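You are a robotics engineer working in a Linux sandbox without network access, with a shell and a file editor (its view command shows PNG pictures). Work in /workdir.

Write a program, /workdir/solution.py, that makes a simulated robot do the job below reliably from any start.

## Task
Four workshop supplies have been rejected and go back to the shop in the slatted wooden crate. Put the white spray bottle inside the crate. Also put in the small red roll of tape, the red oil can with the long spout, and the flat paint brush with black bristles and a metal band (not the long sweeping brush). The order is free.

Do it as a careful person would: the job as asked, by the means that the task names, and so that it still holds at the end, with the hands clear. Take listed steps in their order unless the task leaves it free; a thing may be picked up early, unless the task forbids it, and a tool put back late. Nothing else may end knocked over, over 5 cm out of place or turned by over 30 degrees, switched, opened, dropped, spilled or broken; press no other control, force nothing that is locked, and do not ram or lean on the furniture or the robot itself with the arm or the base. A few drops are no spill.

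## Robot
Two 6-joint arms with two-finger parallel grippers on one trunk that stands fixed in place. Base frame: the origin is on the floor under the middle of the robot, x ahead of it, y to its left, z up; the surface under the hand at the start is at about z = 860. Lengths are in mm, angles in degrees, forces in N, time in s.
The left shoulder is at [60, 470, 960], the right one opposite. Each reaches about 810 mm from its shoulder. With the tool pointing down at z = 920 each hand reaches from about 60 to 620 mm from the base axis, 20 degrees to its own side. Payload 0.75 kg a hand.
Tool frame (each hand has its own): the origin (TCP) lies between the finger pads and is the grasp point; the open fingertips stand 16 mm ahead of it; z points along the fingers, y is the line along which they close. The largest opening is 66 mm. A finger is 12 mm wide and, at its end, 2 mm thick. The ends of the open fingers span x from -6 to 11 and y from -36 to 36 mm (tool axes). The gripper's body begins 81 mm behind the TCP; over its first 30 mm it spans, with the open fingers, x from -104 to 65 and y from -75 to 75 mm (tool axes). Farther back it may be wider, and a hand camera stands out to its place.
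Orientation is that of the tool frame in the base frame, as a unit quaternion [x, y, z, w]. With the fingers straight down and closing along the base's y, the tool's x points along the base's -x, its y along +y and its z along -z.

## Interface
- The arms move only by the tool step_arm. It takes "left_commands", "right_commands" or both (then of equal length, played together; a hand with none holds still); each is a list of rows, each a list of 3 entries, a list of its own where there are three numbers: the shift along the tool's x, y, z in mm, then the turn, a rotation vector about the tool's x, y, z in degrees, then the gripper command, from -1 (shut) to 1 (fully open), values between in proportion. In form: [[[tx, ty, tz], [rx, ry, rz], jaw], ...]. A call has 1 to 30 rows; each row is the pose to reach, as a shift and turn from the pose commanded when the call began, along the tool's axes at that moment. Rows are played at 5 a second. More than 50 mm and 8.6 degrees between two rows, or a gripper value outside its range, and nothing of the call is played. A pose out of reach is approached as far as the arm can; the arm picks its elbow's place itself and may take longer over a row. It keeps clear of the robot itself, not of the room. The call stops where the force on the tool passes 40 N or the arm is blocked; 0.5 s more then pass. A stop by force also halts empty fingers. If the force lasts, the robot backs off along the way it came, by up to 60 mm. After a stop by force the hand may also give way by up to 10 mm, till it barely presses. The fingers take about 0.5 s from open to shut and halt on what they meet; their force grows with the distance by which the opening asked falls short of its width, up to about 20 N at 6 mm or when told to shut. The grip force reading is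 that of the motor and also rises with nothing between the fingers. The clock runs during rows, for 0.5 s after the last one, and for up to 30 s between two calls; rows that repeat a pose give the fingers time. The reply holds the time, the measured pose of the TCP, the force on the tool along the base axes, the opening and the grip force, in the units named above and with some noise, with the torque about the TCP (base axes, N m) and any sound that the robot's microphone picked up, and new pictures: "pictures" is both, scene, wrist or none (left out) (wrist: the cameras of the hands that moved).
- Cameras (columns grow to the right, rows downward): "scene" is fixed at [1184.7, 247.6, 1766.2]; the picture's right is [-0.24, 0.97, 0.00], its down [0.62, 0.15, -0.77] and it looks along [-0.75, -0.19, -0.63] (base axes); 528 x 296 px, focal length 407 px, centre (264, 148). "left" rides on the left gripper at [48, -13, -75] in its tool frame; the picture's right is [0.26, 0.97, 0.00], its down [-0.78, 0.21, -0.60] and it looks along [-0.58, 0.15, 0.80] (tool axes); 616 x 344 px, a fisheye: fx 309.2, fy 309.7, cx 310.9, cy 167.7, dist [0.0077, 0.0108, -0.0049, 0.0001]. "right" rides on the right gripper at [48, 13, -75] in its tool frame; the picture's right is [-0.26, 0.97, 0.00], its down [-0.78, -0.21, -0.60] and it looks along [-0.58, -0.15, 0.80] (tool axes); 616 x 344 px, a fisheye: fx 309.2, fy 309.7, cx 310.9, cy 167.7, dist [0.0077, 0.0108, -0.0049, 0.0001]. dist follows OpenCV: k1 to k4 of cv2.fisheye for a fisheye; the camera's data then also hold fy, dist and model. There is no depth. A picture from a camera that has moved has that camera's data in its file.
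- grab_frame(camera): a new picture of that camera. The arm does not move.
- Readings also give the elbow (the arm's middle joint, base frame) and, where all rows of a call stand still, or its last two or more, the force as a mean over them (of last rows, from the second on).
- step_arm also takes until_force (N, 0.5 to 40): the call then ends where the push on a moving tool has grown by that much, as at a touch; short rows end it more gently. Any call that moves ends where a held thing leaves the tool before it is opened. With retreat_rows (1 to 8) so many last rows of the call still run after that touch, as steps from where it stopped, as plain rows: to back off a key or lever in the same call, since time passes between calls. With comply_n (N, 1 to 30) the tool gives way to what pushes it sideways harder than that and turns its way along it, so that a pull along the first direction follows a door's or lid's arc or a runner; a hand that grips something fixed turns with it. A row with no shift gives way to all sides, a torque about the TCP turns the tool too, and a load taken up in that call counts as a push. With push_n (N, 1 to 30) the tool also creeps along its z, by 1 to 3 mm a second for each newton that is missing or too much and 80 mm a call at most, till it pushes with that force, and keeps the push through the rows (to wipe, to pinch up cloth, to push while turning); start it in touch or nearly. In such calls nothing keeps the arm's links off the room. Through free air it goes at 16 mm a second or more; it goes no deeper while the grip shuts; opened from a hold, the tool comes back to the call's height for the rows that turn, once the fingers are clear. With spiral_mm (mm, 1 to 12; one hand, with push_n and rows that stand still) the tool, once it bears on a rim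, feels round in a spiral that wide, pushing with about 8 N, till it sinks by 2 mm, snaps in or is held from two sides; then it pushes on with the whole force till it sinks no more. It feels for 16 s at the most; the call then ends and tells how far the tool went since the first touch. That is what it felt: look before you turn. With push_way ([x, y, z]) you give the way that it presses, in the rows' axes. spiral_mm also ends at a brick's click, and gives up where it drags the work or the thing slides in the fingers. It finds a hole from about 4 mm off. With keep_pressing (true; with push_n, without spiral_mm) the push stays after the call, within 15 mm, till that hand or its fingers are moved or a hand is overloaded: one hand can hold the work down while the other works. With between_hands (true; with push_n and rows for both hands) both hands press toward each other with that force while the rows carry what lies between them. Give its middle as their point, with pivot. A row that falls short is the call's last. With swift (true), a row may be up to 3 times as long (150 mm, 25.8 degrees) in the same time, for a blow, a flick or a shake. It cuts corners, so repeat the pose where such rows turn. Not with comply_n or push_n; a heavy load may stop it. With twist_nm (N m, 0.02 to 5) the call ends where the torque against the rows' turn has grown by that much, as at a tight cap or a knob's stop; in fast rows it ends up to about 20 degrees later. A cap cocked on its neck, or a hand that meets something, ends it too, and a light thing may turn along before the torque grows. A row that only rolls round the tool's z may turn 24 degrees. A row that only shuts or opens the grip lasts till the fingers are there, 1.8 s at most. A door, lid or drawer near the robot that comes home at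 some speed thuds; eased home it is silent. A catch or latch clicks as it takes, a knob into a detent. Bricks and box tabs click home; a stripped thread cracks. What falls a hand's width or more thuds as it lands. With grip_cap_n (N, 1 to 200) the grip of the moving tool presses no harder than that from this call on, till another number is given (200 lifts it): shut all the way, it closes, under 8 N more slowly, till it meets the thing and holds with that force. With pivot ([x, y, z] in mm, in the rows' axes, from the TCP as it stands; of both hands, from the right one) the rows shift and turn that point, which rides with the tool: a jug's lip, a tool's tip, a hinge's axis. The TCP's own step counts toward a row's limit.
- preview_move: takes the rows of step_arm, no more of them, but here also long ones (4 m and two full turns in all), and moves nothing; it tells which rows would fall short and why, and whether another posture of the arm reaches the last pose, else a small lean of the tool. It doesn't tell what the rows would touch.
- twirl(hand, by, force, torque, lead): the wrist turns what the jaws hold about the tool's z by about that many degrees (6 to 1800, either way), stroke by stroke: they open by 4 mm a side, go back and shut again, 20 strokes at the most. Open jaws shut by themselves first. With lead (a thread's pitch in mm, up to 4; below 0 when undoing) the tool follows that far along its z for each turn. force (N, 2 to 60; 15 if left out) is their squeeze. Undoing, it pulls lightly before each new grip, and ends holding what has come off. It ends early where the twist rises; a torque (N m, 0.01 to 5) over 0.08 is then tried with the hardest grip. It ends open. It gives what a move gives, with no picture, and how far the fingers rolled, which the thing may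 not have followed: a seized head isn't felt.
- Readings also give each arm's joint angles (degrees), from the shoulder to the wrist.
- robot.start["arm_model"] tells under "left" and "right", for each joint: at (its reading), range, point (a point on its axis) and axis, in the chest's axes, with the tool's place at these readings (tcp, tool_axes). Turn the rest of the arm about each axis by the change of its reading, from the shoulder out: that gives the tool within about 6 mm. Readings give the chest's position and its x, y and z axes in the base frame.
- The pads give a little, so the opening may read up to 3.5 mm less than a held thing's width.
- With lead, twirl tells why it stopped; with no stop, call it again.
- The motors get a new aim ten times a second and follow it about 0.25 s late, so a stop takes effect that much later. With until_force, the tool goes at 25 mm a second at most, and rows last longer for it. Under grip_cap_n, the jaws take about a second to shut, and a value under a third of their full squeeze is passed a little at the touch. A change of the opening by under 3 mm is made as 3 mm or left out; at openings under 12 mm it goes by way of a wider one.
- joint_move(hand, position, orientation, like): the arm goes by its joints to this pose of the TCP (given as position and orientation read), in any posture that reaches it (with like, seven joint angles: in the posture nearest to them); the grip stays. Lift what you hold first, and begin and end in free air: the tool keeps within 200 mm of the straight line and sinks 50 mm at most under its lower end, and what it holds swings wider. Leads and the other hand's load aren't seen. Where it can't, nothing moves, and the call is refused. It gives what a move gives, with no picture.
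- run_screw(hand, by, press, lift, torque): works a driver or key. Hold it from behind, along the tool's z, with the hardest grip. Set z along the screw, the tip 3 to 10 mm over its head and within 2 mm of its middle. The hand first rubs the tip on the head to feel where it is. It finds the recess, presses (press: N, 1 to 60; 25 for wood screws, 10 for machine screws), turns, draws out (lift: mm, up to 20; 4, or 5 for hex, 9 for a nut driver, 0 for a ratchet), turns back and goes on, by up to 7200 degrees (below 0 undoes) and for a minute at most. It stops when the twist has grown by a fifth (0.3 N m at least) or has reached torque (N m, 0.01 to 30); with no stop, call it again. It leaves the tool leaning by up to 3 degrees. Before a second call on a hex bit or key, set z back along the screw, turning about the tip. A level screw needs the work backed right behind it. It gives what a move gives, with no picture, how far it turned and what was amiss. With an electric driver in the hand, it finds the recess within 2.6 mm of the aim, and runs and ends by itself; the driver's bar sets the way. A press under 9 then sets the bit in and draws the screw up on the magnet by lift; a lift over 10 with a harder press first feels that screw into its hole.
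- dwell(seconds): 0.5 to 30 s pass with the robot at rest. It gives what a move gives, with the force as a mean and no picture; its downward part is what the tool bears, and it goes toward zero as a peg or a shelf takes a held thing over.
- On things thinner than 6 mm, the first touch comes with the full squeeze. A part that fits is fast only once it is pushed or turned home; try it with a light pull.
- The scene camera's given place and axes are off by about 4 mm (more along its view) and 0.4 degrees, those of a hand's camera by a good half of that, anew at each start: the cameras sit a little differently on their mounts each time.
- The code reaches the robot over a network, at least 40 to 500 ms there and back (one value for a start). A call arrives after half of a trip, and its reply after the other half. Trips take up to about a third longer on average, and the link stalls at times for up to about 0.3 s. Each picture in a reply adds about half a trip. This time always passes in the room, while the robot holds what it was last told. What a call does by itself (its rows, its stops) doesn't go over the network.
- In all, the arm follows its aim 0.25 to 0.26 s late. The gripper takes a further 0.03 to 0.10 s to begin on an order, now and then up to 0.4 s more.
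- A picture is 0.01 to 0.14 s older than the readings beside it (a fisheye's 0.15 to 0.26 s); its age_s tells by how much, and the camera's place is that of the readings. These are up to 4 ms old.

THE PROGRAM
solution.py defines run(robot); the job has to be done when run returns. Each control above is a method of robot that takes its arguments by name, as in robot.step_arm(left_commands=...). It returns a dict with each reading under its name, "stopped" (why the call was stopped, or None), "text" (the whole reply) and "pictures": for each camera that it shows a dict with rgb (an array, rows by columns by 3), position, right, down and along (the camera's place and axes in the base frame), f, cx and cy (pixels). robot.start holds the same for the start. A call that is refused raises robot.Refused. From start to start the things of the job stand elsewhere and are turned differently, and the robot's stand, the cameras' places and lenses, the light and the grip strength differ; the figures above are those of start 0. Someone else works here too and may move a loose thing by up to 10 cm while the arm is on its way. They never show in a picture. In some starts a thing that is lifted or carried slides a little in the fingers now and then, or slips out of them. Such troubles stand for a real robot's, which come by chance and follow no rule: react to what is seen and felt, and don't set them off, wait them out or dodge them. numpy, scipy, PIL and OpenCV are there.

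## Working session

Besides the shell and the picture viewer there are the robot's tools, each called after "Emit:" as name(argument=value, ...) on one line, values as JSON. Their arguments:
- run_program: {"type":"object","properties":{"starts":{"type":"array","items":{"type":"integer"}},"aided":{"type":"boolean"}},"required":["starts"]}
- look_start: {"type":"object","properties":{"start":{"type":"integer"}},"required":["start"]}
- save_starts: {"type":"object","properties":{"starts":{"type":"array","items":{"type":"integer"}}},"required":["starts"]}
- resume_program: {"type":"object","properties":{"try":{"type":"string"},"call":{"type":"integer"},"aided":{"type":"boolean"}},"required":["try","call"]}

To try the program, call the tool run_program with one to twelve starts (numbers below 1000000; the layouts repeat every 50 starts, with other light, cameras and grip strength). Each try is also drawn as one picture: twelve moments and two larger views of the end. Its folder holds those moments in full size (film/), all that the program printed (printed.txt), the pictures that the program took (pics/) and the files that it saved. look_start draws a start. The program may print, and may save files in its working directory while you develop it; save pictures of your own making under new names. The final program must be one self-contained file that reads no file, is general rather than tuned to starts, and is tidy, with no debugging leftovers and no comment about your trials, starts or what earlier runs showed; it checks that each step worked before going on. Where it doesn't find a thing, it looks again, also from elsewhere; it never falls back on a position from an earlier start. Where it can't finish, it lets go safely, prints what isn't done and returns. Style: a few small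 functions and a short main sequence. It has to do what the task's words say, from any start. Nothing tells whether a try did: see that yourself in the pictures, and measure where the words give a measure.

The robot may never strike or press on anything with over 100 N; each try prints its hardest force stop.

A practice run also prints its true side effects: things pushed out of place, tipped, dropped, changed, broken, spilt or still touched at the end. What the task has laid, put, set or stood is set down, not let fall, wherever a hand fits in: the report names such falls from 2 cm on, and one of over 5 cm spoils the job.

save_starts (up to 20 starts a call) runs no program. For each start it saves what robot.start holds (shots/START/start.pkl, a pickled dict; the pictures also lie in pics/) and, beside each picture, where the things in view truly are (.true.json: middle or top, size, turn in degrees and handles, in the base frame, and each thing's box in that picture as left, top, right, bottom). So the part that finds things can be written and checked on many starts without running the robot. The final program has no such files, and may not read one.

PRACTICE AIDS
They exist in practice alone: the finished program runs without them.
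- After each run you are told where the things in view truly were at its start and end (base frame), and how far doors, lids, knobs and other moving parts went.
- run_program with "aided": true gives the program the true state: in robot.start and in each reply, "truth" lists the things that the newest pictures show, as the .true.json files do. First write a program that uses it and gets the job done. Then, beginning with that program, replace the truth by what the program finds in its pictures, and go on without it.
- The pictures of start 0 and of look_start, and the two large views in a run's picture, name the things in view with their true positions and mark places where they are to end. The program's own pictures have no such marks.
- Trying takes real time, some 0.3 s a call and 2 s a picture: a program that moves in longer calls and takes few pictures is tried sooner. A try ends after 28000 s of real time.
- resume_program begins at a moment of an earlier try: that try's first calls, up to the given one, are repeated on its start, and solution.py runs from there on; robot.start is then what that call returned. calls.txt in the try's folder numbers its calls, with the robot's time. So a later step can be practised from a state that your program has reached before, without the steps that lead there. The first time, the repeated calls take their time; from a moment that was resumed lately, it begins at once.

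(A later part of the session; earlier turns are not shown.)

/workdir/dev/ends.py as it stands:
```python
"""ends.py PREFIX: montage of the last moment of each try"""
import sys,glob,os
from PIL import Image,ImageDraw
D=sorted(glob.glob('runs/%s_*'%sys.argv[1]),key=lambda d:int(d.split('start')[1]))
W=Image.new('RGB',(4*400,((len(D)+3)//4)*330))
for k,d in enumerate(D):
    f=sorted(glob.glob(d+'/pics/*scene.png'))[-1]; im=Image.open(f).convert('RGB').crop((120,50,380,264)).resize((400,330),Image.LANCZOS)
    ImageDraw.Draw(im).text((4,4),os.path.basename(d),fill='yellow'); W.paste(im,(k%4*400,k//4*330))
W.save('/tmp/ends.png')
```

View /tmp/ends.png

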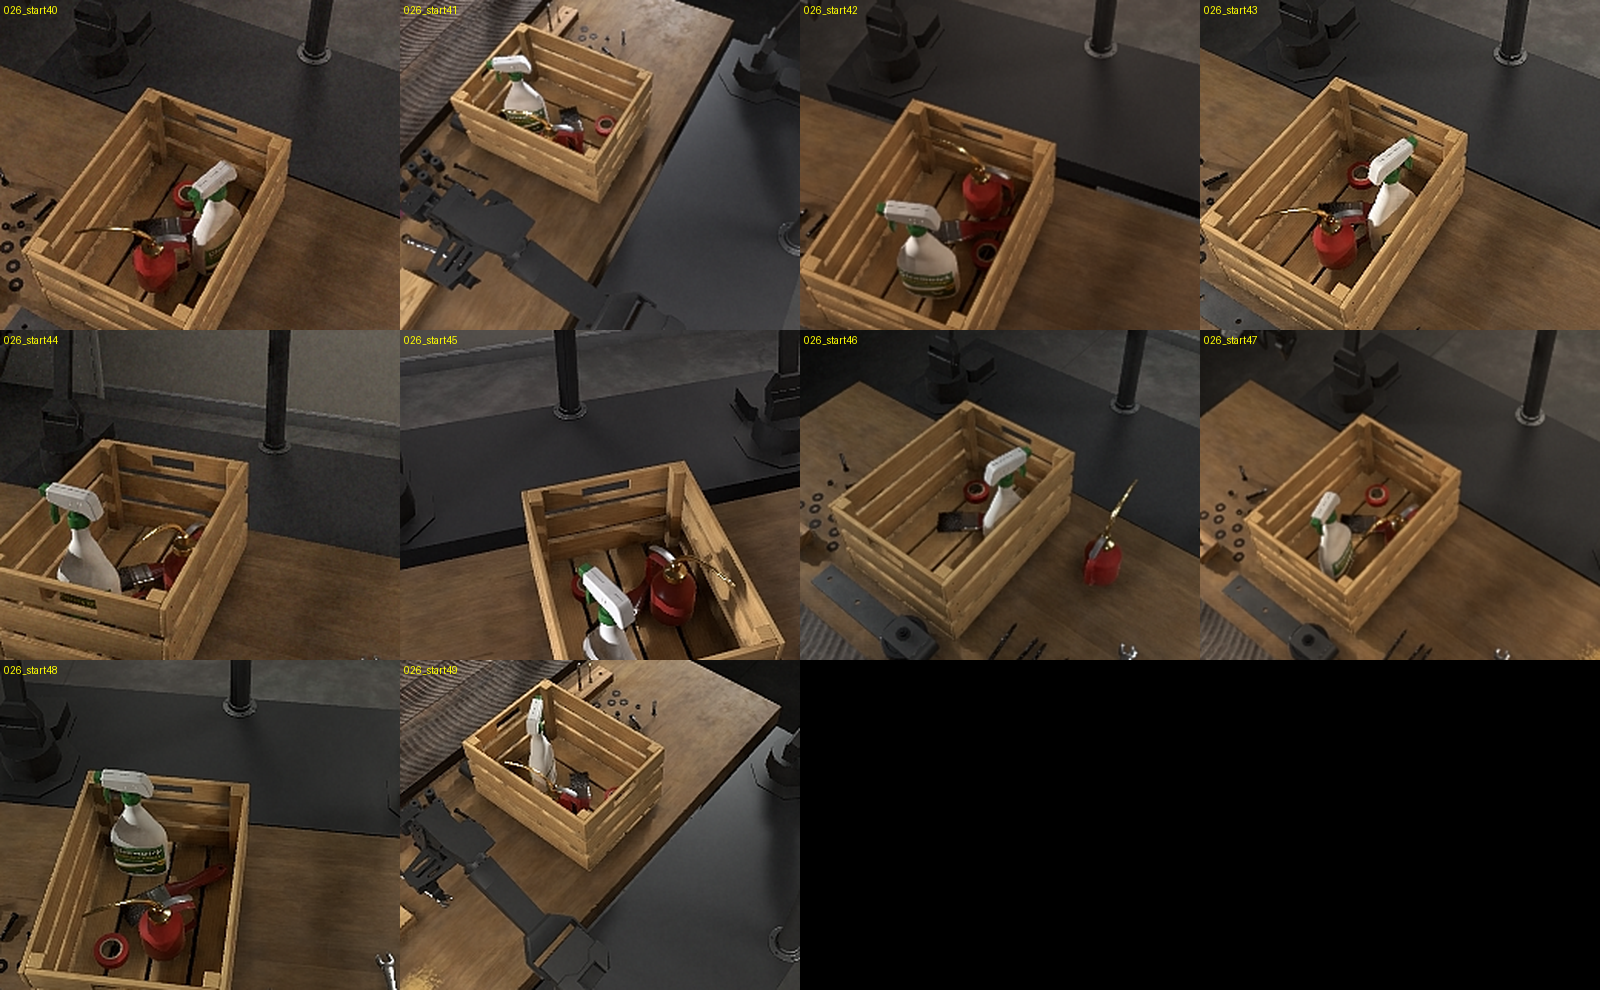

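Emit:
run_program(starts=[46,200,201,202,203,204,205,206,207,208,209,210], aided=false)

```text
start 46: the program ran to its end; ended at 528 s after 242 calls; force stops 0; side effects: none; picture: runs/028_start46/film.png
truly, at the start (base frame, mm): spray bottle middle [388.0, -275.0, 995.0], turned -29.0 degrees; wooden crate middle [470.0, -40.0, 965.0], turned -180.0 degrees; insulating tape middle [402.0, -526.0, 869.0], turned 137.0 degrees; oil can middle [331.0, 246.0, 953.0], turned 2.0 degrees; paint brush middle [331.0, 451.0, 868.0], turned -3.0 degrees; spray bottle trigger middle [356.0, -257.0, 1085.0], turned to -0.0 degrees (shut 0.0, open 20.0); hex bolt middle [482.0, -438.0, 888.0], turned -163.0 degrees; hex bolt middle [502.0, -373.0, 866.0], turned -109.0 degrees; hex nut middle [538.0, -432.0, 864.0], turned 180.0 degrees; pine test block middle [535.0, 600.0, 879.0], turned -177.0 degrees; 9/16 inch spanner middle [565.0, 395.0, 864.0], turned -172.0 degrees; hex nut middle [568.0, -369.0, 864.0], turned -157.0 degrees; flat washer middle [586.0, -422.0, 861.0], turned -169.0 degrees; flat washer middle [614.0, -397.0, 861.0], turned -158.0 degrees; flat washer middle [629.0, -438.0, 861.0], turned -180.0 degrees; flat washer middle [604.0, -339.0, 861.0], turned -136.0 degrees
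truly, at the end (base frame, mm): spray bottle middle [538.0, -40.0, 1007.0], turned -76.0 degrees; wooden crate middle [470.0, -40.0, 965.0], turned 180.0 degrees; insulating tape middle [345.0, -95.0, 881.0], turned 47.0 degrees; oil can middle [475.0, 41.0, 965.0], turned -171.0 degrees; paint brush middle [413.0, -31.0, 880.0], turned -54.0 degrees; hex bolt middle [482.0, -438.0, 888.0], turned -163.0 degrees; hex bolt middle [502.0, -373.0, 866.0], turned -109.0 degrees; hex nut middle [538.0, -432.0, 864.0], turned 180.0 degrees; hex bolt middle [503.0, -321.0, 866.0], turned 83.0 degrees; pine test block middle [535.0, 600.0, 879.0], turned -177.0 degrees; 9/16 inch spanner middle [565.0, 395.0, 864.0], turned -172.0 degrees; hex nut middle [551.0, -344.0, 864.0], turned -134.0 degrees; hex nut middle [568.0, -369.0, 864.0], turned -157.0 degrees; flat washer middle [586.0, -422.0, 861.0], turned -169.0 degrees
truly, parts that move: spray bottle trigger turns from 0 (shut) to 20 (open) degrees: -0 at the start, -0 to -0 on the way, -0 at the end; hanger wheel turns from 0 (shut) to 360 (open) degrees: 0 at the start, 0 to 0 on the way, 0 at the end
Setback: the oil can seems to have been moved
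The paint brush is in the crate.
The roll of tape is in the crate.
The oil can is in the crate.
The spray bottle is in the crate.

start 200: the program ran to its end; ended at 440 s after 210 calls; force stops 0; side effects: none; picture: runs/028_start200/film.png
truly, at the start (base frame, mm): spray bottle middle [472.0, -266.0, 995.0], turned 86.0 degrees; wooden crate middle [520.0, -40.0, 965.0], turned -180.0 degrees; insulating tape middle [427.0, -409.0, 869.0], turned 158.0 degrees; oil can middle [397.0, 215.0, 953.0], turned 153.0 degrees; paint brush middle [395.0, 420.0, 868.0], turned 71.0 degrees; spray bottle trigger middle [469.0, -303.0, 1085.0], turned to -0.0 degrees (shut 0.0, open 20.0); hex bolt middle [532.0, -438.0, 888.0], turned -163.0 degrees; hex bolt middle [552.0, -373.0, 866.0], turned -109.0 degrees; hex bolt middle [553.0, -321.0, 866.0], turned 83.0 degrees; hex nut middle [588.0, -432.0, 864.0], turned 180.0 degrees; pine test block middle [585.0, 600.0, 879.0], turned -177.0 degrees; 9/16 inch spanner middle [615.0, 395.0, 864.0], turned -172.0 degrees; hex nut middle [601.0, -344.0, 864.0], turned -134.0 degrees; hex nut middle [618.0, -369.0, 864.0], turned -157.0 degrees
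truly, at the end (base frame, mm): spray bottle middle [572.0, -46.0, 1007.0], turned 128.0 degrees; wooden crate middle [520.0, -40.0, 965.0], turned 180.0 degrees; insulating tape middle [401.0, -86.0, 881.0], turned -165.0 degrees; oil can middle [505.0, 45.0, 965.0], turned 178.0 degrees; paint brush middle [460.0, -28.0, 880.0], turned -52.0 degrees; hex bolt middle [532.0, -438.0, 888.0], turned -163.0 degrees; hex bolt middle [552.0, -373.0, 866.0], turned -109.0 degrees; hex bolt middle [553.0, -321.0, 866.0], turned 83.0 degrees; hex nut middle [588.0, -432.0, 864.0], turned 180.0 degrees; pine test block middle [585.0, 600.0, 879.0], turned -177.0 degrees
truly, parts that move: spray bottle trigger turns from 0 (shut) to 20 (open) degrees: -0 at the start, -0 to -0 on the way, -0 at the end; hanger wheel turns from 0 (shut) to 360 (open) degrees: 0 at the start, 0 to 0 on the way, 0 at the end
The paint brush is in the crate.
The roll of tape is in the crate.
The oil can is in the crate.
The spray bottle is in the crate.

start 201: the program ran to its end; ended at 435 s after 214 calls; force stops 1, the hardest at 40 N; side effects: none; picture: runs/028_start201/film.png
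truly, at the start (base frame, mm): spray bottle middle [338.0, -323.0, 995.0], turned 143.0 degrees; wooden crate middle [470.0, -90.0, 965.0], turned -180.0 degrees; insulating tape middle [430.0, -562.0, 869.0], turned -96.0 degrees; oil can middle [358.0, 167.0, 953.0], turned -175.0 degrees; paint brush middle [319.0, 371.0, 868.0], turned -26.0 degrees; spray bottle trigger middle [367.0, -345.0, 1085.0], turned to -0.0 degrees (shut 0.0, open 20.0); hex bolt middle [482.0, -488.0, 888.0], turned -163.0 degrees; hex bolt middle [502.0, -423.0, 866.0], turned -109.0 degrees; hex bolt middle [503.0, -371.0, 866.0], turned 83.0 degrees; pine test block middle [535.0, 550.0, 879.0], turned -177.0 degrees; hex nut middle [538.0, -482.0, 864.0], turned 180.0 degrees; hex bolt middle [502.0, -304.0, 866.0], turned -143.0 degrees; hex nut middle [551.0, -394.0, 864.0], turned -134.0 degrees; hex nut middle [568.0, -419.0, 864.0], turned -157.0 degrees; 9/16 inch spanner middle [565.0, 345.0, 864.0], turned -172.0 degrees; safety goggles middle [320.0, 790.0, 897.0], turned -80.0 degrees
truly, at the end (base frame, mm): spray bottle middle [536.0, -89.0, 1007.0], turned 114.0 degrees; wooden crate middle [470.0, -90.0, 965.0], turned 180.0 degrees; insulating tape middle [343.0, -140.0, 881.0], turned 141.0 degrees; oil can middle [445.0, -1.0, 965.0], turned 176.0 degrees; paint brush middle [407.0, -77.0, 880.0], turned -53.0 degrees; hex bolt middle [482.0, -488.0, 888.0], turned -163.0 degrees; hex bolt middle [502.0, -423.0, 866.0], turned -109.0 degrees; hex bolt middle [503.0, -371.0, 866.0], turned 83.0 degrees; pine test block middle [535.0, 550.0, 879.0], turned -177.0 degrees; hex nut middle [538.0, -482.0, 864.0], turned 180.0 degrees; hex bolt middle [502.0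, -304.0, 866.0], turned -143.0 degrees; hex nut middle [551.0, -394.0, 864.0], turned -134.0 degrees; safety goggles middle [320.0, 790.0, 897.0], turned -80.0 degrees; hex nut middle [568.0, -419.0, 864.0], turned -157.0 degrees; spray bottle trigger middle [551.0, -122.0, 1097.0], turned to -0.0 degrees (shut 0.0, open 20.0); flat washer middle [586.0, -472.0, 861.0], turned -169.0 degrees
truly, parts that move: spray bottle trigger turns from 0 (shut) to 20 (open) degrees: -0 at the start, -0 to -0 on the way, -0 at the end; hanger wheel turns from 0 (shut) to 360 (open) degrees: 0 at the start, 0 to 0 on the way, 0 at the end
The paint brush is in the crate.
The roll of tape is in the crate.
The oil can is in the crate.
The spray bottle is in the crate.

start 202: the program ran to its end; ended at 488 s after 215 calls; force stops 0; side effects: none; picture: runs/028_start202/film.png
truly, at the start (base frame, mm): spray bottle middle [388.0, -312.0, 995.0], turned 36.0 degrees; wooden crate middle [470.0, -40.0, 965.0], turned -180.0 degrees; insulating tape middle [377.0, -461.0, 869.0], turned 63.0 degrees; oil can middle [437.0, 206.0, 953.0], turned 32.0 degrees; paint brush middle [361.0, 429.0, 868.0], turned 79.0 degrees; spray bottle trigger middle [358.0, -334.0, 1085.0], turned to -0.0 degrees (shut 0.0, open 20.0); hex bolt middle [482.0, -438.0, 888.0], turned -163.0 degrees; hex bolt middle [502.0, -373.0, 866.0], turned -109.0 degrees; hex nut middle [538.0, -432.0, 864.0], turned 180.0 degrees; hex bolt middle [503.0, -321.0, 866.0], turned 83.0 degrees; pine test block middle [535.0, 600.0, 879.0], turned -177.0 degrees; 9/16 inch spanner middle [565.0, 395.0, 864.0], turned -172.0 degrees; hex nut middle [551.0, -344.0, 864.0], turned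 -134.0 degrees; hex nut middle [568.0, -369.0, 864.0], turned -157.0 degrees; flat washer middle [586.0, -422.0, 861.0], turned -169.0 degrees; hex bolt middle [502.0, -254.0, 866.0], turned -143.0 degrees
truly, at the end (base frame, mm): spray bottle middle [439.0, 50.0, 1007.0], turned -16.0 degrees; wooden crate middle [470.0, -40.0, 965.0], turned 180.0 degrees; insulating tape middle [344.0, -74.0, 881.0], turned -145.0 degrees; oil can middle [540.0, -65.0, 965.0], turned 125.0 degrees; paint brush middle [408.0, -36.0, 880.0], turned -55.0 degrees; hex bolt middle [482.0, -438.0, 888.0], turned -163.0 degrees; hex bolt middle [502.0, -373.0, 866.0], turned -109.0 degrees; hex nut middle [538.0, -432.0, 864.0], turned 180.0 degrees; pine test block middle [535.0, 600.0, 879.0], turned -177.0 degrees; hex bolt middle [503.0, -321.0, 866.0], turned 83.0 degrees; 9/16 inch spanner middle [565.0, 395.0, 864.0], turned -172.0 degrees; hex nut middle [551.0, -344.0, 864.0], turned -134.0 degrees; hex nut middle [568.0, -369.0, 864.0], turned -157.0 degrees; hex bolt middle [502.0, -254.0, 866.0], turned -143.0 degrees
truly, parts that move: spray bottle trigger turns from 0 (shut) to 20 (open) degrees: -0 at the start, -0 to -0 on the way, -0 at the end; hanger wheel turns from 0 (shut) to 360 (open) degrees: 0 at the start, 0 to 0 on the way, 0 at the end
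The paint brush is in the crate.
The roll of tape is in the crate.
The oil can is in the crate.
The spray bottle is in the crate.

start 203: the program ran to its end; ended at 541 s after 242 calls; force stops 0; side effects: none; picture: runs/028_start203/film.png
truly, at the start (base frame, mm): spray bottle middle [327.0, -175.0, 995.0], turned 7.0 degrees; wooden crate middle [470.0, 60.0, 965.0], turned -180.0 degrees; insulating tape middle [349.0, -452.0, 869.0], turned -35.0 degrees; oil can middle [403.0, 321.0, 953.0], turned 16.0 degrees; paint brush middle [374.0, 517.0, 868.0], turned 78.0 degrees; hex bolt middle [482.0, -338.0, 888.0], turned -163.0 degrees; 9/16 inch spanner middle [565.0, 495.0, 864.0], turned -172.0 degrees; hex bolt middle [502.0, -273.0, 866.0], turned -109.0 degrees; pine test block middle [535.0, 700.0, 879.0], turned -177.0 degrees; hex bolt middle [503.0, -221.0, 866.0], turned 83.0 degrees; flat washer middle [586.0, -322.0, 861.0], turned -169.0 degrees; lag screw middle [618.0, 427.0, 866.0], turned -93.0 degrees; lag screw middle [618.0, 397.0, 866.0], turned -91.0 degrees
truly, at the end (base frame, mm): spray bottle middle [483.0, 2.0, 1007.0], turned -67.0 degrees; wooden crate middle [470.0, 60.0, 965.0], turned -180.0 degrees; insulating tape middle [364.0, -18.0, 881.0], turned -7.0 degrees; oil can middle [418.0, 48.0, 965.0], turned 103.0 degrees; paint brush middle [545.0, 66.0, 880.0], turned -59.0 degrees; hex bolt middle [482.0, -338.0, 888.0], turned -163.0 degrees; 9/16 inch spanner middle [565.0, 495.0, 864.0], turned -172.0 degrees; hex nut middle [538.0, -332.0, 864.0], turned 180.0 degrees; hex bolt middle [502.0, -273.0, 866.0], turned -109.0 degrees
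truly, parts that move: spray bottle trigger turns from 0 (shut) to 20 (open) degrees: -0 at the start, -0 to -0 on the way, -0 at the end; hanger wheel turns from 0 (shut) to 360 (open) degrees: 0 at the start, 0 to 0 on the way, 0 at the end
Setback: the roll of tape seems to have been moved
The paint brush is in the crate.
The roll of tape is in the crate.
The oil can is in the crate.
The spray bottle is in the crate.

start 204: the program ran to its end; ended at 528 s after 247 calls; force stops 0; side effects: none; picture: runs/028_start204/film.png
truly, at the start (base frame, mm): spray bottle middle [402.0, -330.0, 995.0], turned -132.0 degrees; wooden crate middle [470.0, -90.0, 965.0], turned -180.0 degrees; insulating tape middle [318.0, -456.0, 869.0], turned 44.0 degrees; oil can middle [328.0, 156.0, 953.0], turned 174.0 degrees; paint brush middle [342.0, 361.0, 868.0], turned -126.0 degrees; spray bottle trigger middle [426.0, -303.0, 1085.0], turned to -0.0 degrees (shut 0.0, open 20.0); hex bolt middle [482.0, -488.0, 888.0], turned -163.0 degrees; hex bolt middle [502.0, -423.0, 866.0], turned -109.0 degrees; hex bolt middle [503.0, -371.0, 866.0], turned 83.0 degrees; pine test block middle [535.0, 550.0, 879.0], turned -177.0 degrees; hex nut middle [538.0, -482.0, 864.0], turned 180.0 degrees; hex nut middle [551.0, -394.0, 864.0], turned -134.0 degrees; hex nut middle [568.0, -419.0, 864.0], turned -157.0 degrees; 9/16 inch spanner middle [565.0, 345.0, 864.0], turned -172.0 degrees; safety goggles middle [320.0, 790.0, 897.0], turned -80.0 degrees; flat washer middle [586.0, -472.0, 861.0], turned -169.0 degrees
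truly, at the end (base frame, mm): spray bottle middle [555.0, -87.0, 1007.0], turned -157.0 degrees; wooden crate middle [470.0, -90.0, 965.0], turned 180.0 degrees; insulating tape middle [349.0, -129.0, 881.0], turned -95.0 degrees; oil can middle [462.0, -2.0, 965.0], turned 173.0 degrees; paint brush middle [410.0, -76.0, 880.0], turned -51.0 degrees; hex bolt middle [482.0, -488.0, 888.0], turned -163.0 degrees; hex bolt middle [502.0, -423.0, 866.0], turned -109.0 degrees; hex bolt middle [503.0, -371.0, 866.0], turned 83.0 degrees; pine test block middle [535.0, 550.0, 879.0], turned -177.0 degrees; hex nut middle [538.0, -482.0, 864.0], turned 180.0 degrees; safety goggles middle [320.0, 790.0, 897.0], turned -80.0 degrees; hex nut middle [551.0, -394.0, 864.0], turned -134.0 degrees; hex nut middle [568.0, -419.0, 864.0], turned -157.0 degrees
truly, parts that move: spray bottle trigger turns from 0 (shut) to 20 (open) degrees: -0 at the start, -0 to -0 on the way, -0 at the end
Setback: the paint brush is not in the fingers
The paint brush is in the crate.
The roll of tape is in the crate.
The oil can is in the crate.
The spray bottle is in the crate.

start 205: the program ran to its end; ended at 523 s after 216 calls; force stops 1, the hardest at 40 N; side effects: none; picture: runs/028_start205/film.png
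truly, at the start (base frame, mm): spray bottle middle [347.0, -270.0, 995.0], turned 171.0 degrees; wooden crate middle [520.0, 10.0, 965.0], turned -180.0 degrees; insulating tape middle [451.0, -344.0, 869.0], turned -1.0 degrees; oil can middle [393.0, 263.0, 953.0], turned -170.0 degrees; paint brush middle [387.0, 480.0, 868.0], turned 128.0 degrees; spray bottle trigger middle [384.0, -276.0, 1085.0], turned to -0.0 degrees (shut 0.0, open 20.0); hex bolt middle [532.0, -388.0, 888.0], turned -163.0 degrees; hex bolt middle [552.0, -323.0, 866.0], turned -109.0 degrees; hex nut middle [588.0, -382.0, 864.0], turned 180.0 degrees; 9/16 inch spanner middle [615.0, 445.0, 864.0], turned -172.0 degrees; hex bolt middle [553.0, -271.0, 866.0], turned 83.0 degrees; pine test block middle [585.0, 650.0, 879.0], turned -177.0 degrees
truly, at the end (base frame, mm): spray bottle middle [546.0, 59.0, 1007.0], turned 147.0 degrees; wooden crate middle [520.0, 10.0, 965.0], turned -180.0 degrees; insulating tape middle [444.0, -73.0, 881.0], turned -155.0 degrees; oil can middle [396.0, -23.0, 965.0], turned 74.0 degrees; paint brush middle [469.0, 17.0, 880.0], turned -48.0 degrees; hex bolt middle [532.0, -388.0, 888.0], turned -163.0 degrees; hex bolt middle [552.0, -323.0, 866.0], turned -109.0 degrees
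truly, parts that move: spray bottle trigger turns from 0 (shut) to 20 (open) degrees: -0 at the start, -0 to -0 on the way, -0 at the end; hanger wheel turns from 0 (shut) to 360 (open) degrees: 0 at the start, 0 to 0 on the way, 0 at the end
The paint brush is in the crate.
The roll of tape is in the crate.
The oil can is in the crate.
The spray bottle is in the crate.

start 206: the program ran to its end; ended at 539 s after 246 calls; force stops 0; side effects: none; picture: runs/028_start206/film.png
truly, at the start (base frame, mm): spray bottle middle [362.0, -276.0, 995.0], turned 160.0 degrees; wooden crate middle [520.0, -40.0, 965.0], turned -180.0 degrees; insulating tape middle [488.0, -535.0, 869.0], turned -82.0 degrees; oil can middle [499.0, 248.0, 953.0], turned 107.0 degrees; paint brush middle [302.0, 332.0, 868.0], turned 112.0 degrees; spray bottle trigger middle [397.0, -288.0, 1085.0], turned to -0.0 degrees (shut 0.0, open 20.0); hex bolt middle [532.0, -438.0, 888.0], turned -163.0 degrees; hex bolt middle [552.0, -373.0, 866.0], turned -109.0 degrees; hex bolt middle [553.0, -321.0, 866.0], turned 83.0 degrees; hex nut middle [588.0, -432.0, 864.0], turned 180.0 degrees; pine test block middle [585.0, 600.0, 879.0], turned -177.0 degrees; 9/16 inch spanner middle [615.0, 395.0, 864.0], turned -172.0 degrees; hex nut middle [601.0, -344.0, 864.0], turned -134.0 degrees; hex nut middle [618.0, -369.0, 864.0], turned -157.0 degrees; safety goggles middle [370.0, 840.0, 897.0], turned -80.0 degrees
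truly, at the end (base frame, mm): spray bottle middle [589.0, -39.0, 1007.0], turned 111.0 degrees; wooden crate middle [520.0, -40.0, 965.0], turned 180.0 degrees; insulating tape middle [395.0, -95.0, 881.0], turned -166.0 degrees; oil can middle [517.0, 50.0, 965.0], turned -156.0 degrees; paint brush middle [459.0, -29.0, 880.0], turned -52.0 degrees; hex bolt middle [532.0, -438.0, 888.0], turned -163.0 degrees; hex bolt middle [552.0, -373.0, 866.0], turned -109.0 degrees; hex bolt middle [553.0, -321.0, 866.0], turned 83.0 degrees; hex nut middle [588.0, -432.0, 864.0], turned 180.0 degrees
truly, parts that move: spray bottle trigger turns from 0 (shut) to 20 (open) degrees: -0 at the start, -0 to -0 on the way, -0 at the end; hanger wheel turns from 0 (shut) to 360 (open) degrees: 0 at the start, 0 to 0 on the way, 0 at the end
Setback: the oil can is not in the fingers
The paint brush is in the crate.
The roll of tape is in the crate.
The oil can is in the crate.
The spray bottle is in the crate.

start 207: the program ran to its end; ended at 535 s after 240 calls; force stops 0; side effects: none; picture: runs/028_start207/film.png
truly, at the start (base frame, mm): spray bottle middle [281.0, -362.0, 995.0], turned 158.0 degrees; wooden crate middle [470.0, -90.0, 965.0], turned -180.0 degrees; insulating tape middle [374.0, -508.0, 869.0], turned -147.0 degrees; oil can middle [439.0, 204.0, 953.0], turned -171.0 degrees; paint brush middle [274.0, 213.0, 868.0], turned -92.0 degrees; spray bottle trigger middle [315.0, -376.0, 1085.0], turned to -0.0 degrees (shut 0.0, open 20.0); hex bolt middle [482.0, -488.0, 888.0], turned -163.0 degrees; hex bolt middle [502.0, -423.0, 866.0], turned -109.0 degrees; hex bolt middle [503.0, -371.0, 866.0], turned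 83.0 degrees; pine test block middle [535.0, 550.0, 879.0], turned -177.0 degrees; hex nut middle [538.0, -482.0, 864.0], turned 180.0 degrees; hex bolt middle [502.0, -304.0, 866.0], turned -143.0 degrees; hex nut middle [551.0, -394.0, 864.0], turned -134.0 degrees; hex nut middle [568.0, -419.0, 864.0], turned -157.0 degrees; safety goggles middle [320.0, 790.0, 897.0], turned -80.0 degrees; 9/16 inch spanner middle [565.0, 345.0, 864.0], turned -172.0 degrees
truly, at the end (base frame, mm): spray bottle middle [562.0, -115.0, 1007.0], turned -170.0 degrees; wooden crate middle [470.0, -90.0, 965.0], turned -180.0 degrees; insulating tape middle [493.0, -48.0, 881.0], turned -112.0 degrees; oil can middle [334.0, -123.0, 965.0], turned 76.0 degrees; paint brush middle [405.0, -79.0, 880.0], turned -54.0 degrees; hex bolt middle [482.0, -488.0, 888.0], turned -163.0 degrees; hex bolt middle [502.0, -423.0, 866.0], turned -109.0 degrees; hex bolt middle [503.0, -371.0, 866.0], turned 83.0 degrees; pine test block middle [535.0, 550.0, 879.0], turned -177.0 degrees; hex nut middle [538.0, -482.0, 864.0], turned 180.0 degrees; hex bolt middle [502.0, -304.0, 866.0], turned -143.0 degrees; hex nut middle [551.0, -394.0, 864.0], turned -134.0 degrees; hex nut middle [568.0, -419.0, 864.0], turned -157.0 degrees; flat washer middle [586.0, -472.0, 861.0], turned -169.0 degrees; 9/16 inch spanner middle [565.0, 345.0, 864.0], turned -172.0 degrees; safety goggles middle [320.0, 790.0, 897.0], turned -80.0 degrees
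truly, parts that move: spray bottle trigger turns from 0 (shut) to 20 (open) degrees: -0 at the start, -0 to -0 on the way, -0 at the end; hanger wheel turns from 0 (shut) to 360 (open) degrees: 0 at the start, 0 to 0 on the way, 0 at the end
Setback: the roll of tape seems to have been moved
The paint brush is in the crate.
The roll of tape is in the crate.
The oil can is in the crate.
The spray bottle is in the crate.

start 208: the program ran to its end; ended at 455 s after 213 calls; force stops 0; side effects: none; picture: runs/028_start208/film.png
truly, at the start (base frame, mm): spray bottle middle [401.0, -350.0, 995.0], turned 177.0 degrees; wooden crate middle [394.0, -89.0, 965.0], turned 2.0 degrees; insulating tape middle [383.0, -607.0, 869.0], turned 73.0 degrees; oil can middle [427.0, 220.0, 953.0], turned -150.0 degrees; paint brush middle [254.0, 253.0, 868.0], turned 106.0 degrees; spray bottle trigger middle [438.0, -352.0, 1085.0], turned to -0.0 degrees (shut 0.0, open 20.0); hex bolt middle [482.0, -488.0, 888.0], turned -163.0 degrees; hex bolt middle [502.0, -423.0, 866.0], turned -109.0 degrees; hex bolt middle [503.0, -371.0, 866.0], turned 83.0 degrees; pine test block middle [535.0, 550.0, 879.0], turned -177.0 degrees; hex nut middle [538.0, -482.0, 864.0], turned 180.0 degrees; hex nut middle [551.0, -394.0, 864.0], turned -134.0 degrees; hex nut middle [568.0, -419.0, 864.0], turned -157.0 degrees; safety goggles middle [320.0, 790.0, 897.0], turned -80.0 degrees; 9/16 inch spanner middle [565.0, 345.0, 864.0], turned -172.0 degrees; flat washer middle [586.0, -472.0, 861.0], turned -169.0 degrees
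truly, at the end (base frame, mm): spray bottle middle [383.0, -3.0, 1007.0], turned -167.0 degrees; wooden crate middle [394.0, -89.0, 965.0], turned 2.0 degrees; insulating tape middle [275.0, -149.0, 881.0], turned -20.0 degrees; oil can middle [478.0, -108.0, 965.0], turned 146.0 degrees; paint brush middle [330.0, -78.0, 880.0], turned -52.0 degrees; hex bolt middle [482.0, -488.0, 888.0], turned -163.0 degrees; hex bolt middle [502.0, -423.0, 866.0], turned -109.0 degrees; hex bolt middle [503.0, -371.0, 866.0], turned 83.0 degrees; pine test block middle [535.0, 550.0, 879.0], turned -177.0 degrees; hex nut middle [538.0, -482.0, 864.0], turned 180.0 degrees; hex nut middle [551.0, -394.0, 864.0], turned -134.0 degrees; hex nut middle [568.0, -419.0, 864.0], turned -157.0 degrees; flat washer middle [586.0, -472.0, 861.0], turned -169.0 degrees; 9/16 inch spanner middle [565.0, 345.0, 864.0], turned -172.0 degrees
truly, parts that move: spray bottle trigger turns from 0 (shut) to 20 (open) degrees: -0 at the start, -0 to -0 on the way, -0 at the end; hanger wheel turns from 0 (shut) to 360 (open) degrees: 0 at the start, 0 to 0 on the way, 0 at the end
The paint brush is in the crate.
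The roll of tape is in the crate.
The oil can is in the crate.
The spray bottle is in the crate.

start 209: the program ran to its end; ended at 511 s after 240 calls; force stops 0; side effects: none; picture: runs/028_start209/film.png
truly, at the start (base frame, mm): spray bottle middle [361.0, -268.0, 995.0], turned 180.0 degrees; wooden crate middle [434.0, -21.0, 965.0], turned 5.0 degrees; insulating tape middle [485.0, -505.0, 869.0], turned 61.0 degrees; oil can middle [454.0, 238.0, 953.0], turned -175.0 degrees; paint brush middle [350.0, 419.0, 868.0], turned -93.0 degrees; spray bottle trigger middle [397.0, -268.0, 1085.0], turned to -0.0 degrees (shut 0.0, open 20.0); hex bolt middle [482.0, -438.0, 888.0], turned -163.0 degrees; hex bolt middle [502.0, -373.0, 866.0], turned -109.0 degrees; hex nut middle [538.0, -432.0, 864.0], turned 180.0 degrees; pine test block middle [535.0, 600.0, 879.0], turned -177.0 degrees; 9/16 inch spanner middle [565.0, 395.0, 864.0], turned -172.0 degrees; hex nut middle [551.0, -344.0, 864.0], turned -134.0 degrees; hex nut middle [568.0, -369.0, 864.0], turned -157.0 degrees; flat washer middle [586.0, -422.0, 861.0], turned -169.0 degrees; flat washer middle [614.0, -397.0, 861.0], turned -158.0 degrees; sanding block middle [630.0, 560.0, 875.0], turned -94.0 degrees
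truly, at the end (base frame, mm): spray bottle middle [493.0, -25.0, 1007.0], turned 117.0 degrees; wooden crate middle [434.0, -21.0, 965.0], turned 5.0 degrees; insulating tape middle [312.0, -66.0, 881.0], turned -55.0 degrees; oil can middle [426.0, 61.0, 965.0], turned -154.0 degrees; paint brush middle [377.0, -21.0, 880.0], turned -48.0 degrees; hex bolt middle [482.0, -438.0, 888.0], turned -163.0 degrees; hex bolt middle [502.0, -373.0, 866.0], turned -109.0 degrees; pine test block middle [535.0, 600.0, 879.0], turned -177.0 degrees; hex nut middle [538.0, -432.0, 864.0], turned 180.0 degrees; 9/16 inch spanner middle [565.0, 395.0, 864.0], turned -172.0 degrees; hex nut middle [568.0, -369.0, 864.0], turned -157.0 degrees
truly, parts that move: spray bottle trigger turns from 0 (shut) to 20 (open) degrees: -0 at the start, -0 to -0 on the way, -0 at the end; hanger wheel turns from 0 (shut) to 360 (open) degrees: 0 at the start, 0 to 0 on the way, 0 at the end
Setback: the roll of tape seems to have been moved
The paint brush is in the crate.
The roll of tape is in the crate.
The oil can is in the crate.
The spray bottle is in the crate.

start 210: the program ran to its end; ended at 494 s after 212 calls; force stops 0; side effects: none; picture: runs/028_start210/film.png
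truly, at the start (base frame, mm): spray bottle middle [337.0, -298.0, 995.0], turned -109.0 degrees; wooden crate middle [470.0, -40.0, 965.0], turned -180.0 degrees; insulating tape middle [460.0, -500.0, 869.0], turned -2.0 degrees; oil can middle [347.0, 209.0, 953.0], turned 175.0 degrees; paint brush middle [341.0, 394.0, 868.0], turned -177.0 degrees; spray bottle trigger middle [349.0, -263.0, 1085.0], turned to -0.0 degrees (shut 0.0, open 20.0); hex bolt middle [482.0, -438.0, 888.0], turned -163.0 degrees; hex bolt middle [502.0, -373.0, 866.0], turned -109.0 degrees; hex nut middle [538.0, -432.0, 864.0], turned 180.0 degrees; hex bolt middle [503.0, -321.0, 866.0], turned 83.0 degrees; pine test block middle [535.0, 600.0, 879.0], turned -177.0 degrees; 9/16 inch spanner middle [565.0, 395.0, 864.0], turned -172.0 degrees; flat washer middle [586.0, -422.0, 861.0], turned -169.0 degrees; hex bolt middle [502.0, -254.0, 866.0], turned -143.0 degrees; flat washer middle [578.0, -311.0, 861.0], turned -125.0 degrees; flat washer middle [614.0, -397.0, 861.0], turned -158.0 degrees
truly, at the end (base frame, mm): spray bottle middle [469.0, 45.0, 1007.0], turned -148.0 degrees; wooden crate middle [470.0, -40.0, 965.0], turned -180.0 degrees; insulating tape middle [361.0, -100.0, 881.0], turned -144.0 degrees; oil can middle [550.0, -52.0, 965.0], turned 149.0 degrees; paint brush middle [393.0, -12.0, 880.0], turned 136.0 degrees; hex bolt middle [482.0, -438.0, 888.0], turned -163.0 degrees; hex bolt middle [502.0, -373.0, 866.0], turned -109.0 degrees; hex nut middle [538.0, -432.0, 864.0], turned 180.0 degrees; hex bolt middle [503.0, -321.0, 866.0], turned 83.0 degrees; pine test block middle [535.0, 600.0, 879.0], turned -177.0 degrees; hex nut middle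 [551.0, -344.0, 864.0], turned -134.0 degrees; 9/16 inch spanner middle [565.0, 395.0, 864.0], turned -172.0 degrees; hex nut middle [568.0, -369.0, 864.0], turned -157.0 degrees; hex bolt middle [502.0, -254.0, 866.0], turned -143.0 degrees; flat washer middle [586.0, -422.0, 861.0], turned -169.0 degrees
truly, parts that move: spray bottle trigger turns from 0 (shut) to 20 (open) degrees: -0 at the start, -0 to -0 on the way, -0 at the end; hanger wheel turns from 0 (shut) to 360 (open) degrees: 0 at the start, 0 to 0 on the way, 0 at the end
The paint brush is in the crate.
The roll of tape is in the crate.
The oil can is in the crate.
The spray bottle is in the crate.
```

```bash
cd /workdir && cp solution.py /tmp/solution_028.py && cp -r src /tmp/src_028 && python dev/ends.py 028
```

```text
(no output)
```

View /tmp/ends.png

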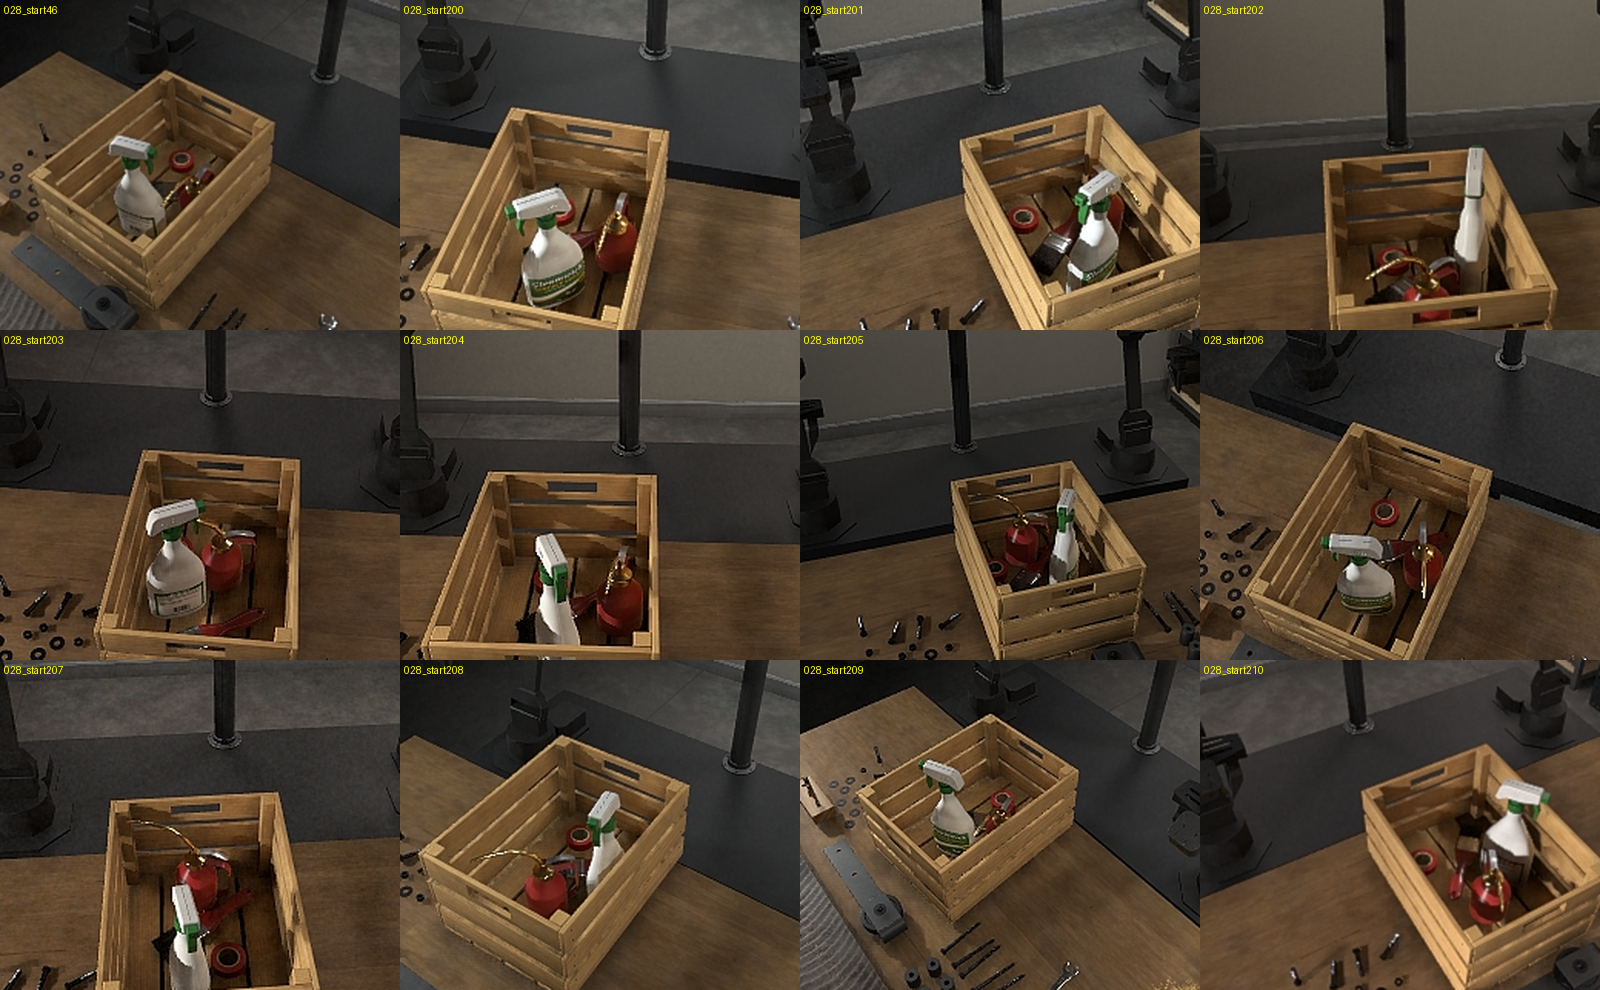

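View /workdir/runs/028_start206/film.png

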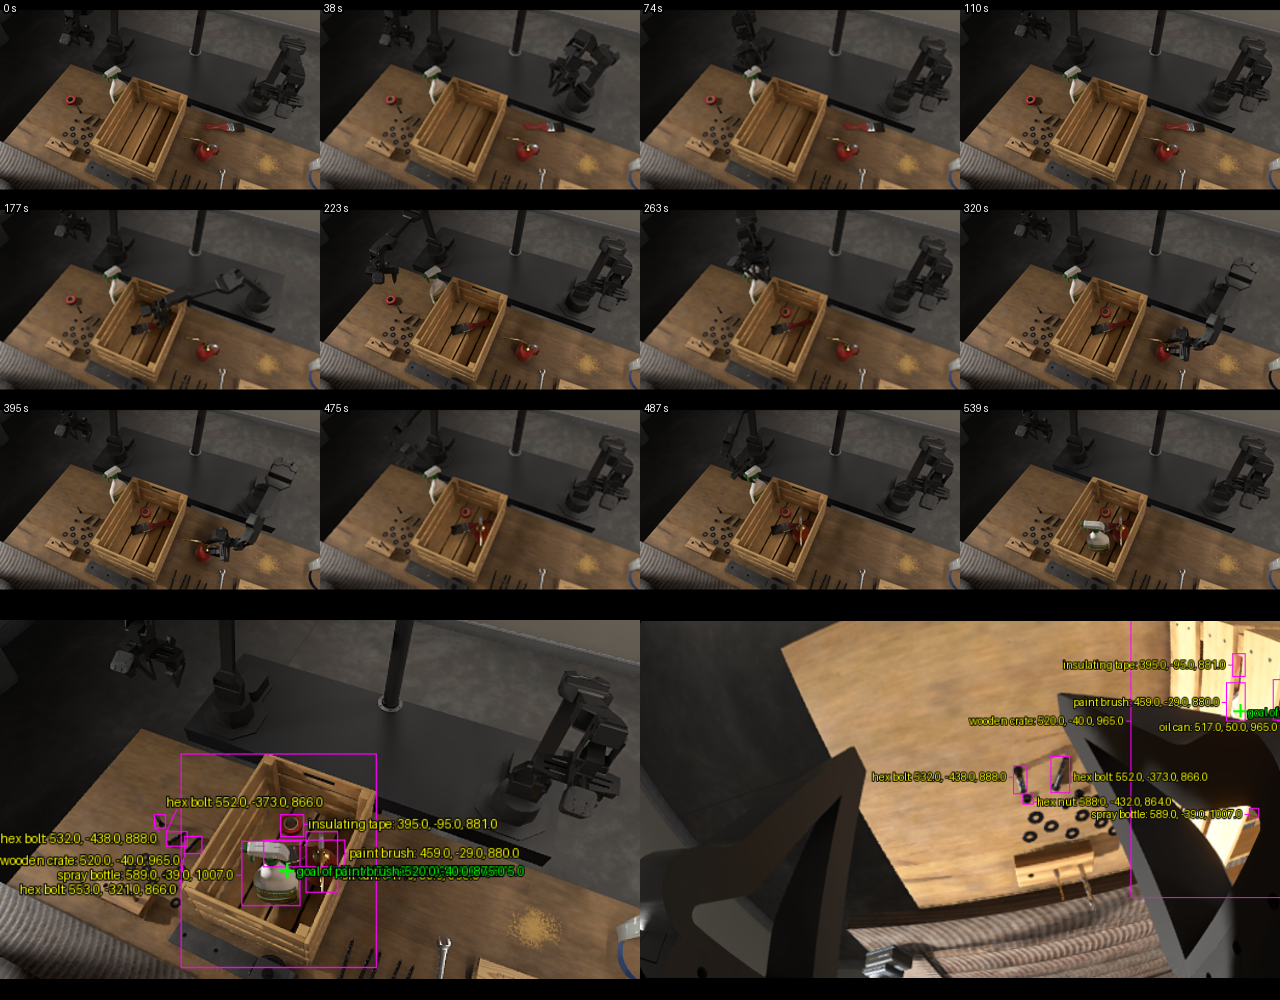

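View /workdir/runs/028_start204/film.png

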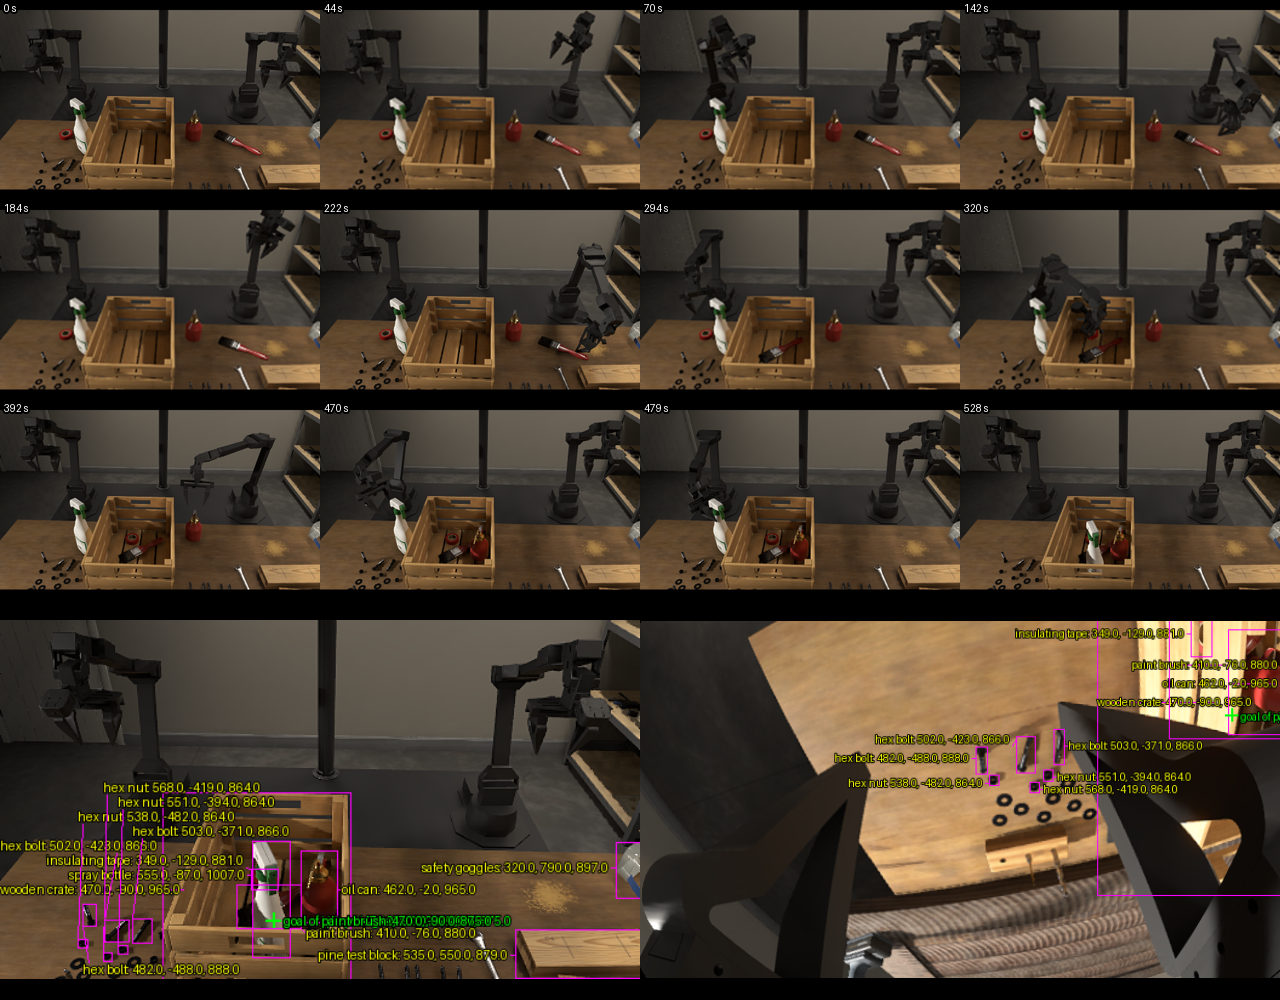

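```bash
cd /workdir && echo 204; sed -n 88,112p runs/028_start204/calls.txt | tr '\n' ';'; echo; echo 206; sed -n 168,192p runs/028_start206/calls.txt | tr '\n' ';'; echo; ls runs/028_start204/pics | grep png | sed -n 26,38p | tr '\n' ' '; grep -v 'step_arm$\|dwell$\|grab_frame$\|joint_move$' runs/02[68]_*/calls.txt | head; grep -c . runs/028_start201/printed.txt
```

```text
204
88 161.0 s step_arm;89 162.6 s step_arm;90 164.0 s step_arm;91 165.2 s dwell;92 165.3 s grab_frame;93 170.6 s step_arm;94 171.6 s step_arm;95 172.5 s step_arm;96 173.8 s dwell;97 173.9 s grab_frame;98 177.9 s step_arm;99 179.1 s dwell;100 179.2 s grab_frame;101 183.8 s step_arm;102 186.3 s step_arm;103 187.6 s dwell;104 187.7 s grab_frame;105 191.3 s step_arm;106 191.3 s grab_frame;107 215.7 s step_arm;108 216.6 s step_arm;109 217.8 s dwell;110 217.9 s grab_frame;111 218.0 s grab_frame;112 220.4 s step_arm;
206
168 344.9 s grab_frame;169 349.6 s step_arm;170 351.0 s dwell;171 351.1 s grab_frame;172 354.0 s step_arm;173 355.4 s dwell;174 355.5 s grab_frame;175 357.8 s step_arm;176 357.9 s grab_frame;177 383.5 s step_arm;178 384.8 s dwell;179 385.0 s grab_frame;180 385.2 s grab_frame;181 387.8 s step_arm;182 389.2 s dwell;183 389.3 s grab_frame;184 389.5 s grab_frame;185 391.9 s step_arm;186 393.2 s step_arm;187 394.6 s step_arm;188 394.8 s grab_frame;189 402.1 s step_arm;190 407.0 s step_arm;191 411.6 s step_arm;192 413.1 s step_arm;
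084_scene.png 085_scene.png 090_left.png 091_scene.png 094_left.png 095_scene.png 099_scene.png 107_left.png 113_left.png 116_left.png 121_left.png 123_scene.png 128_left.png 4
```

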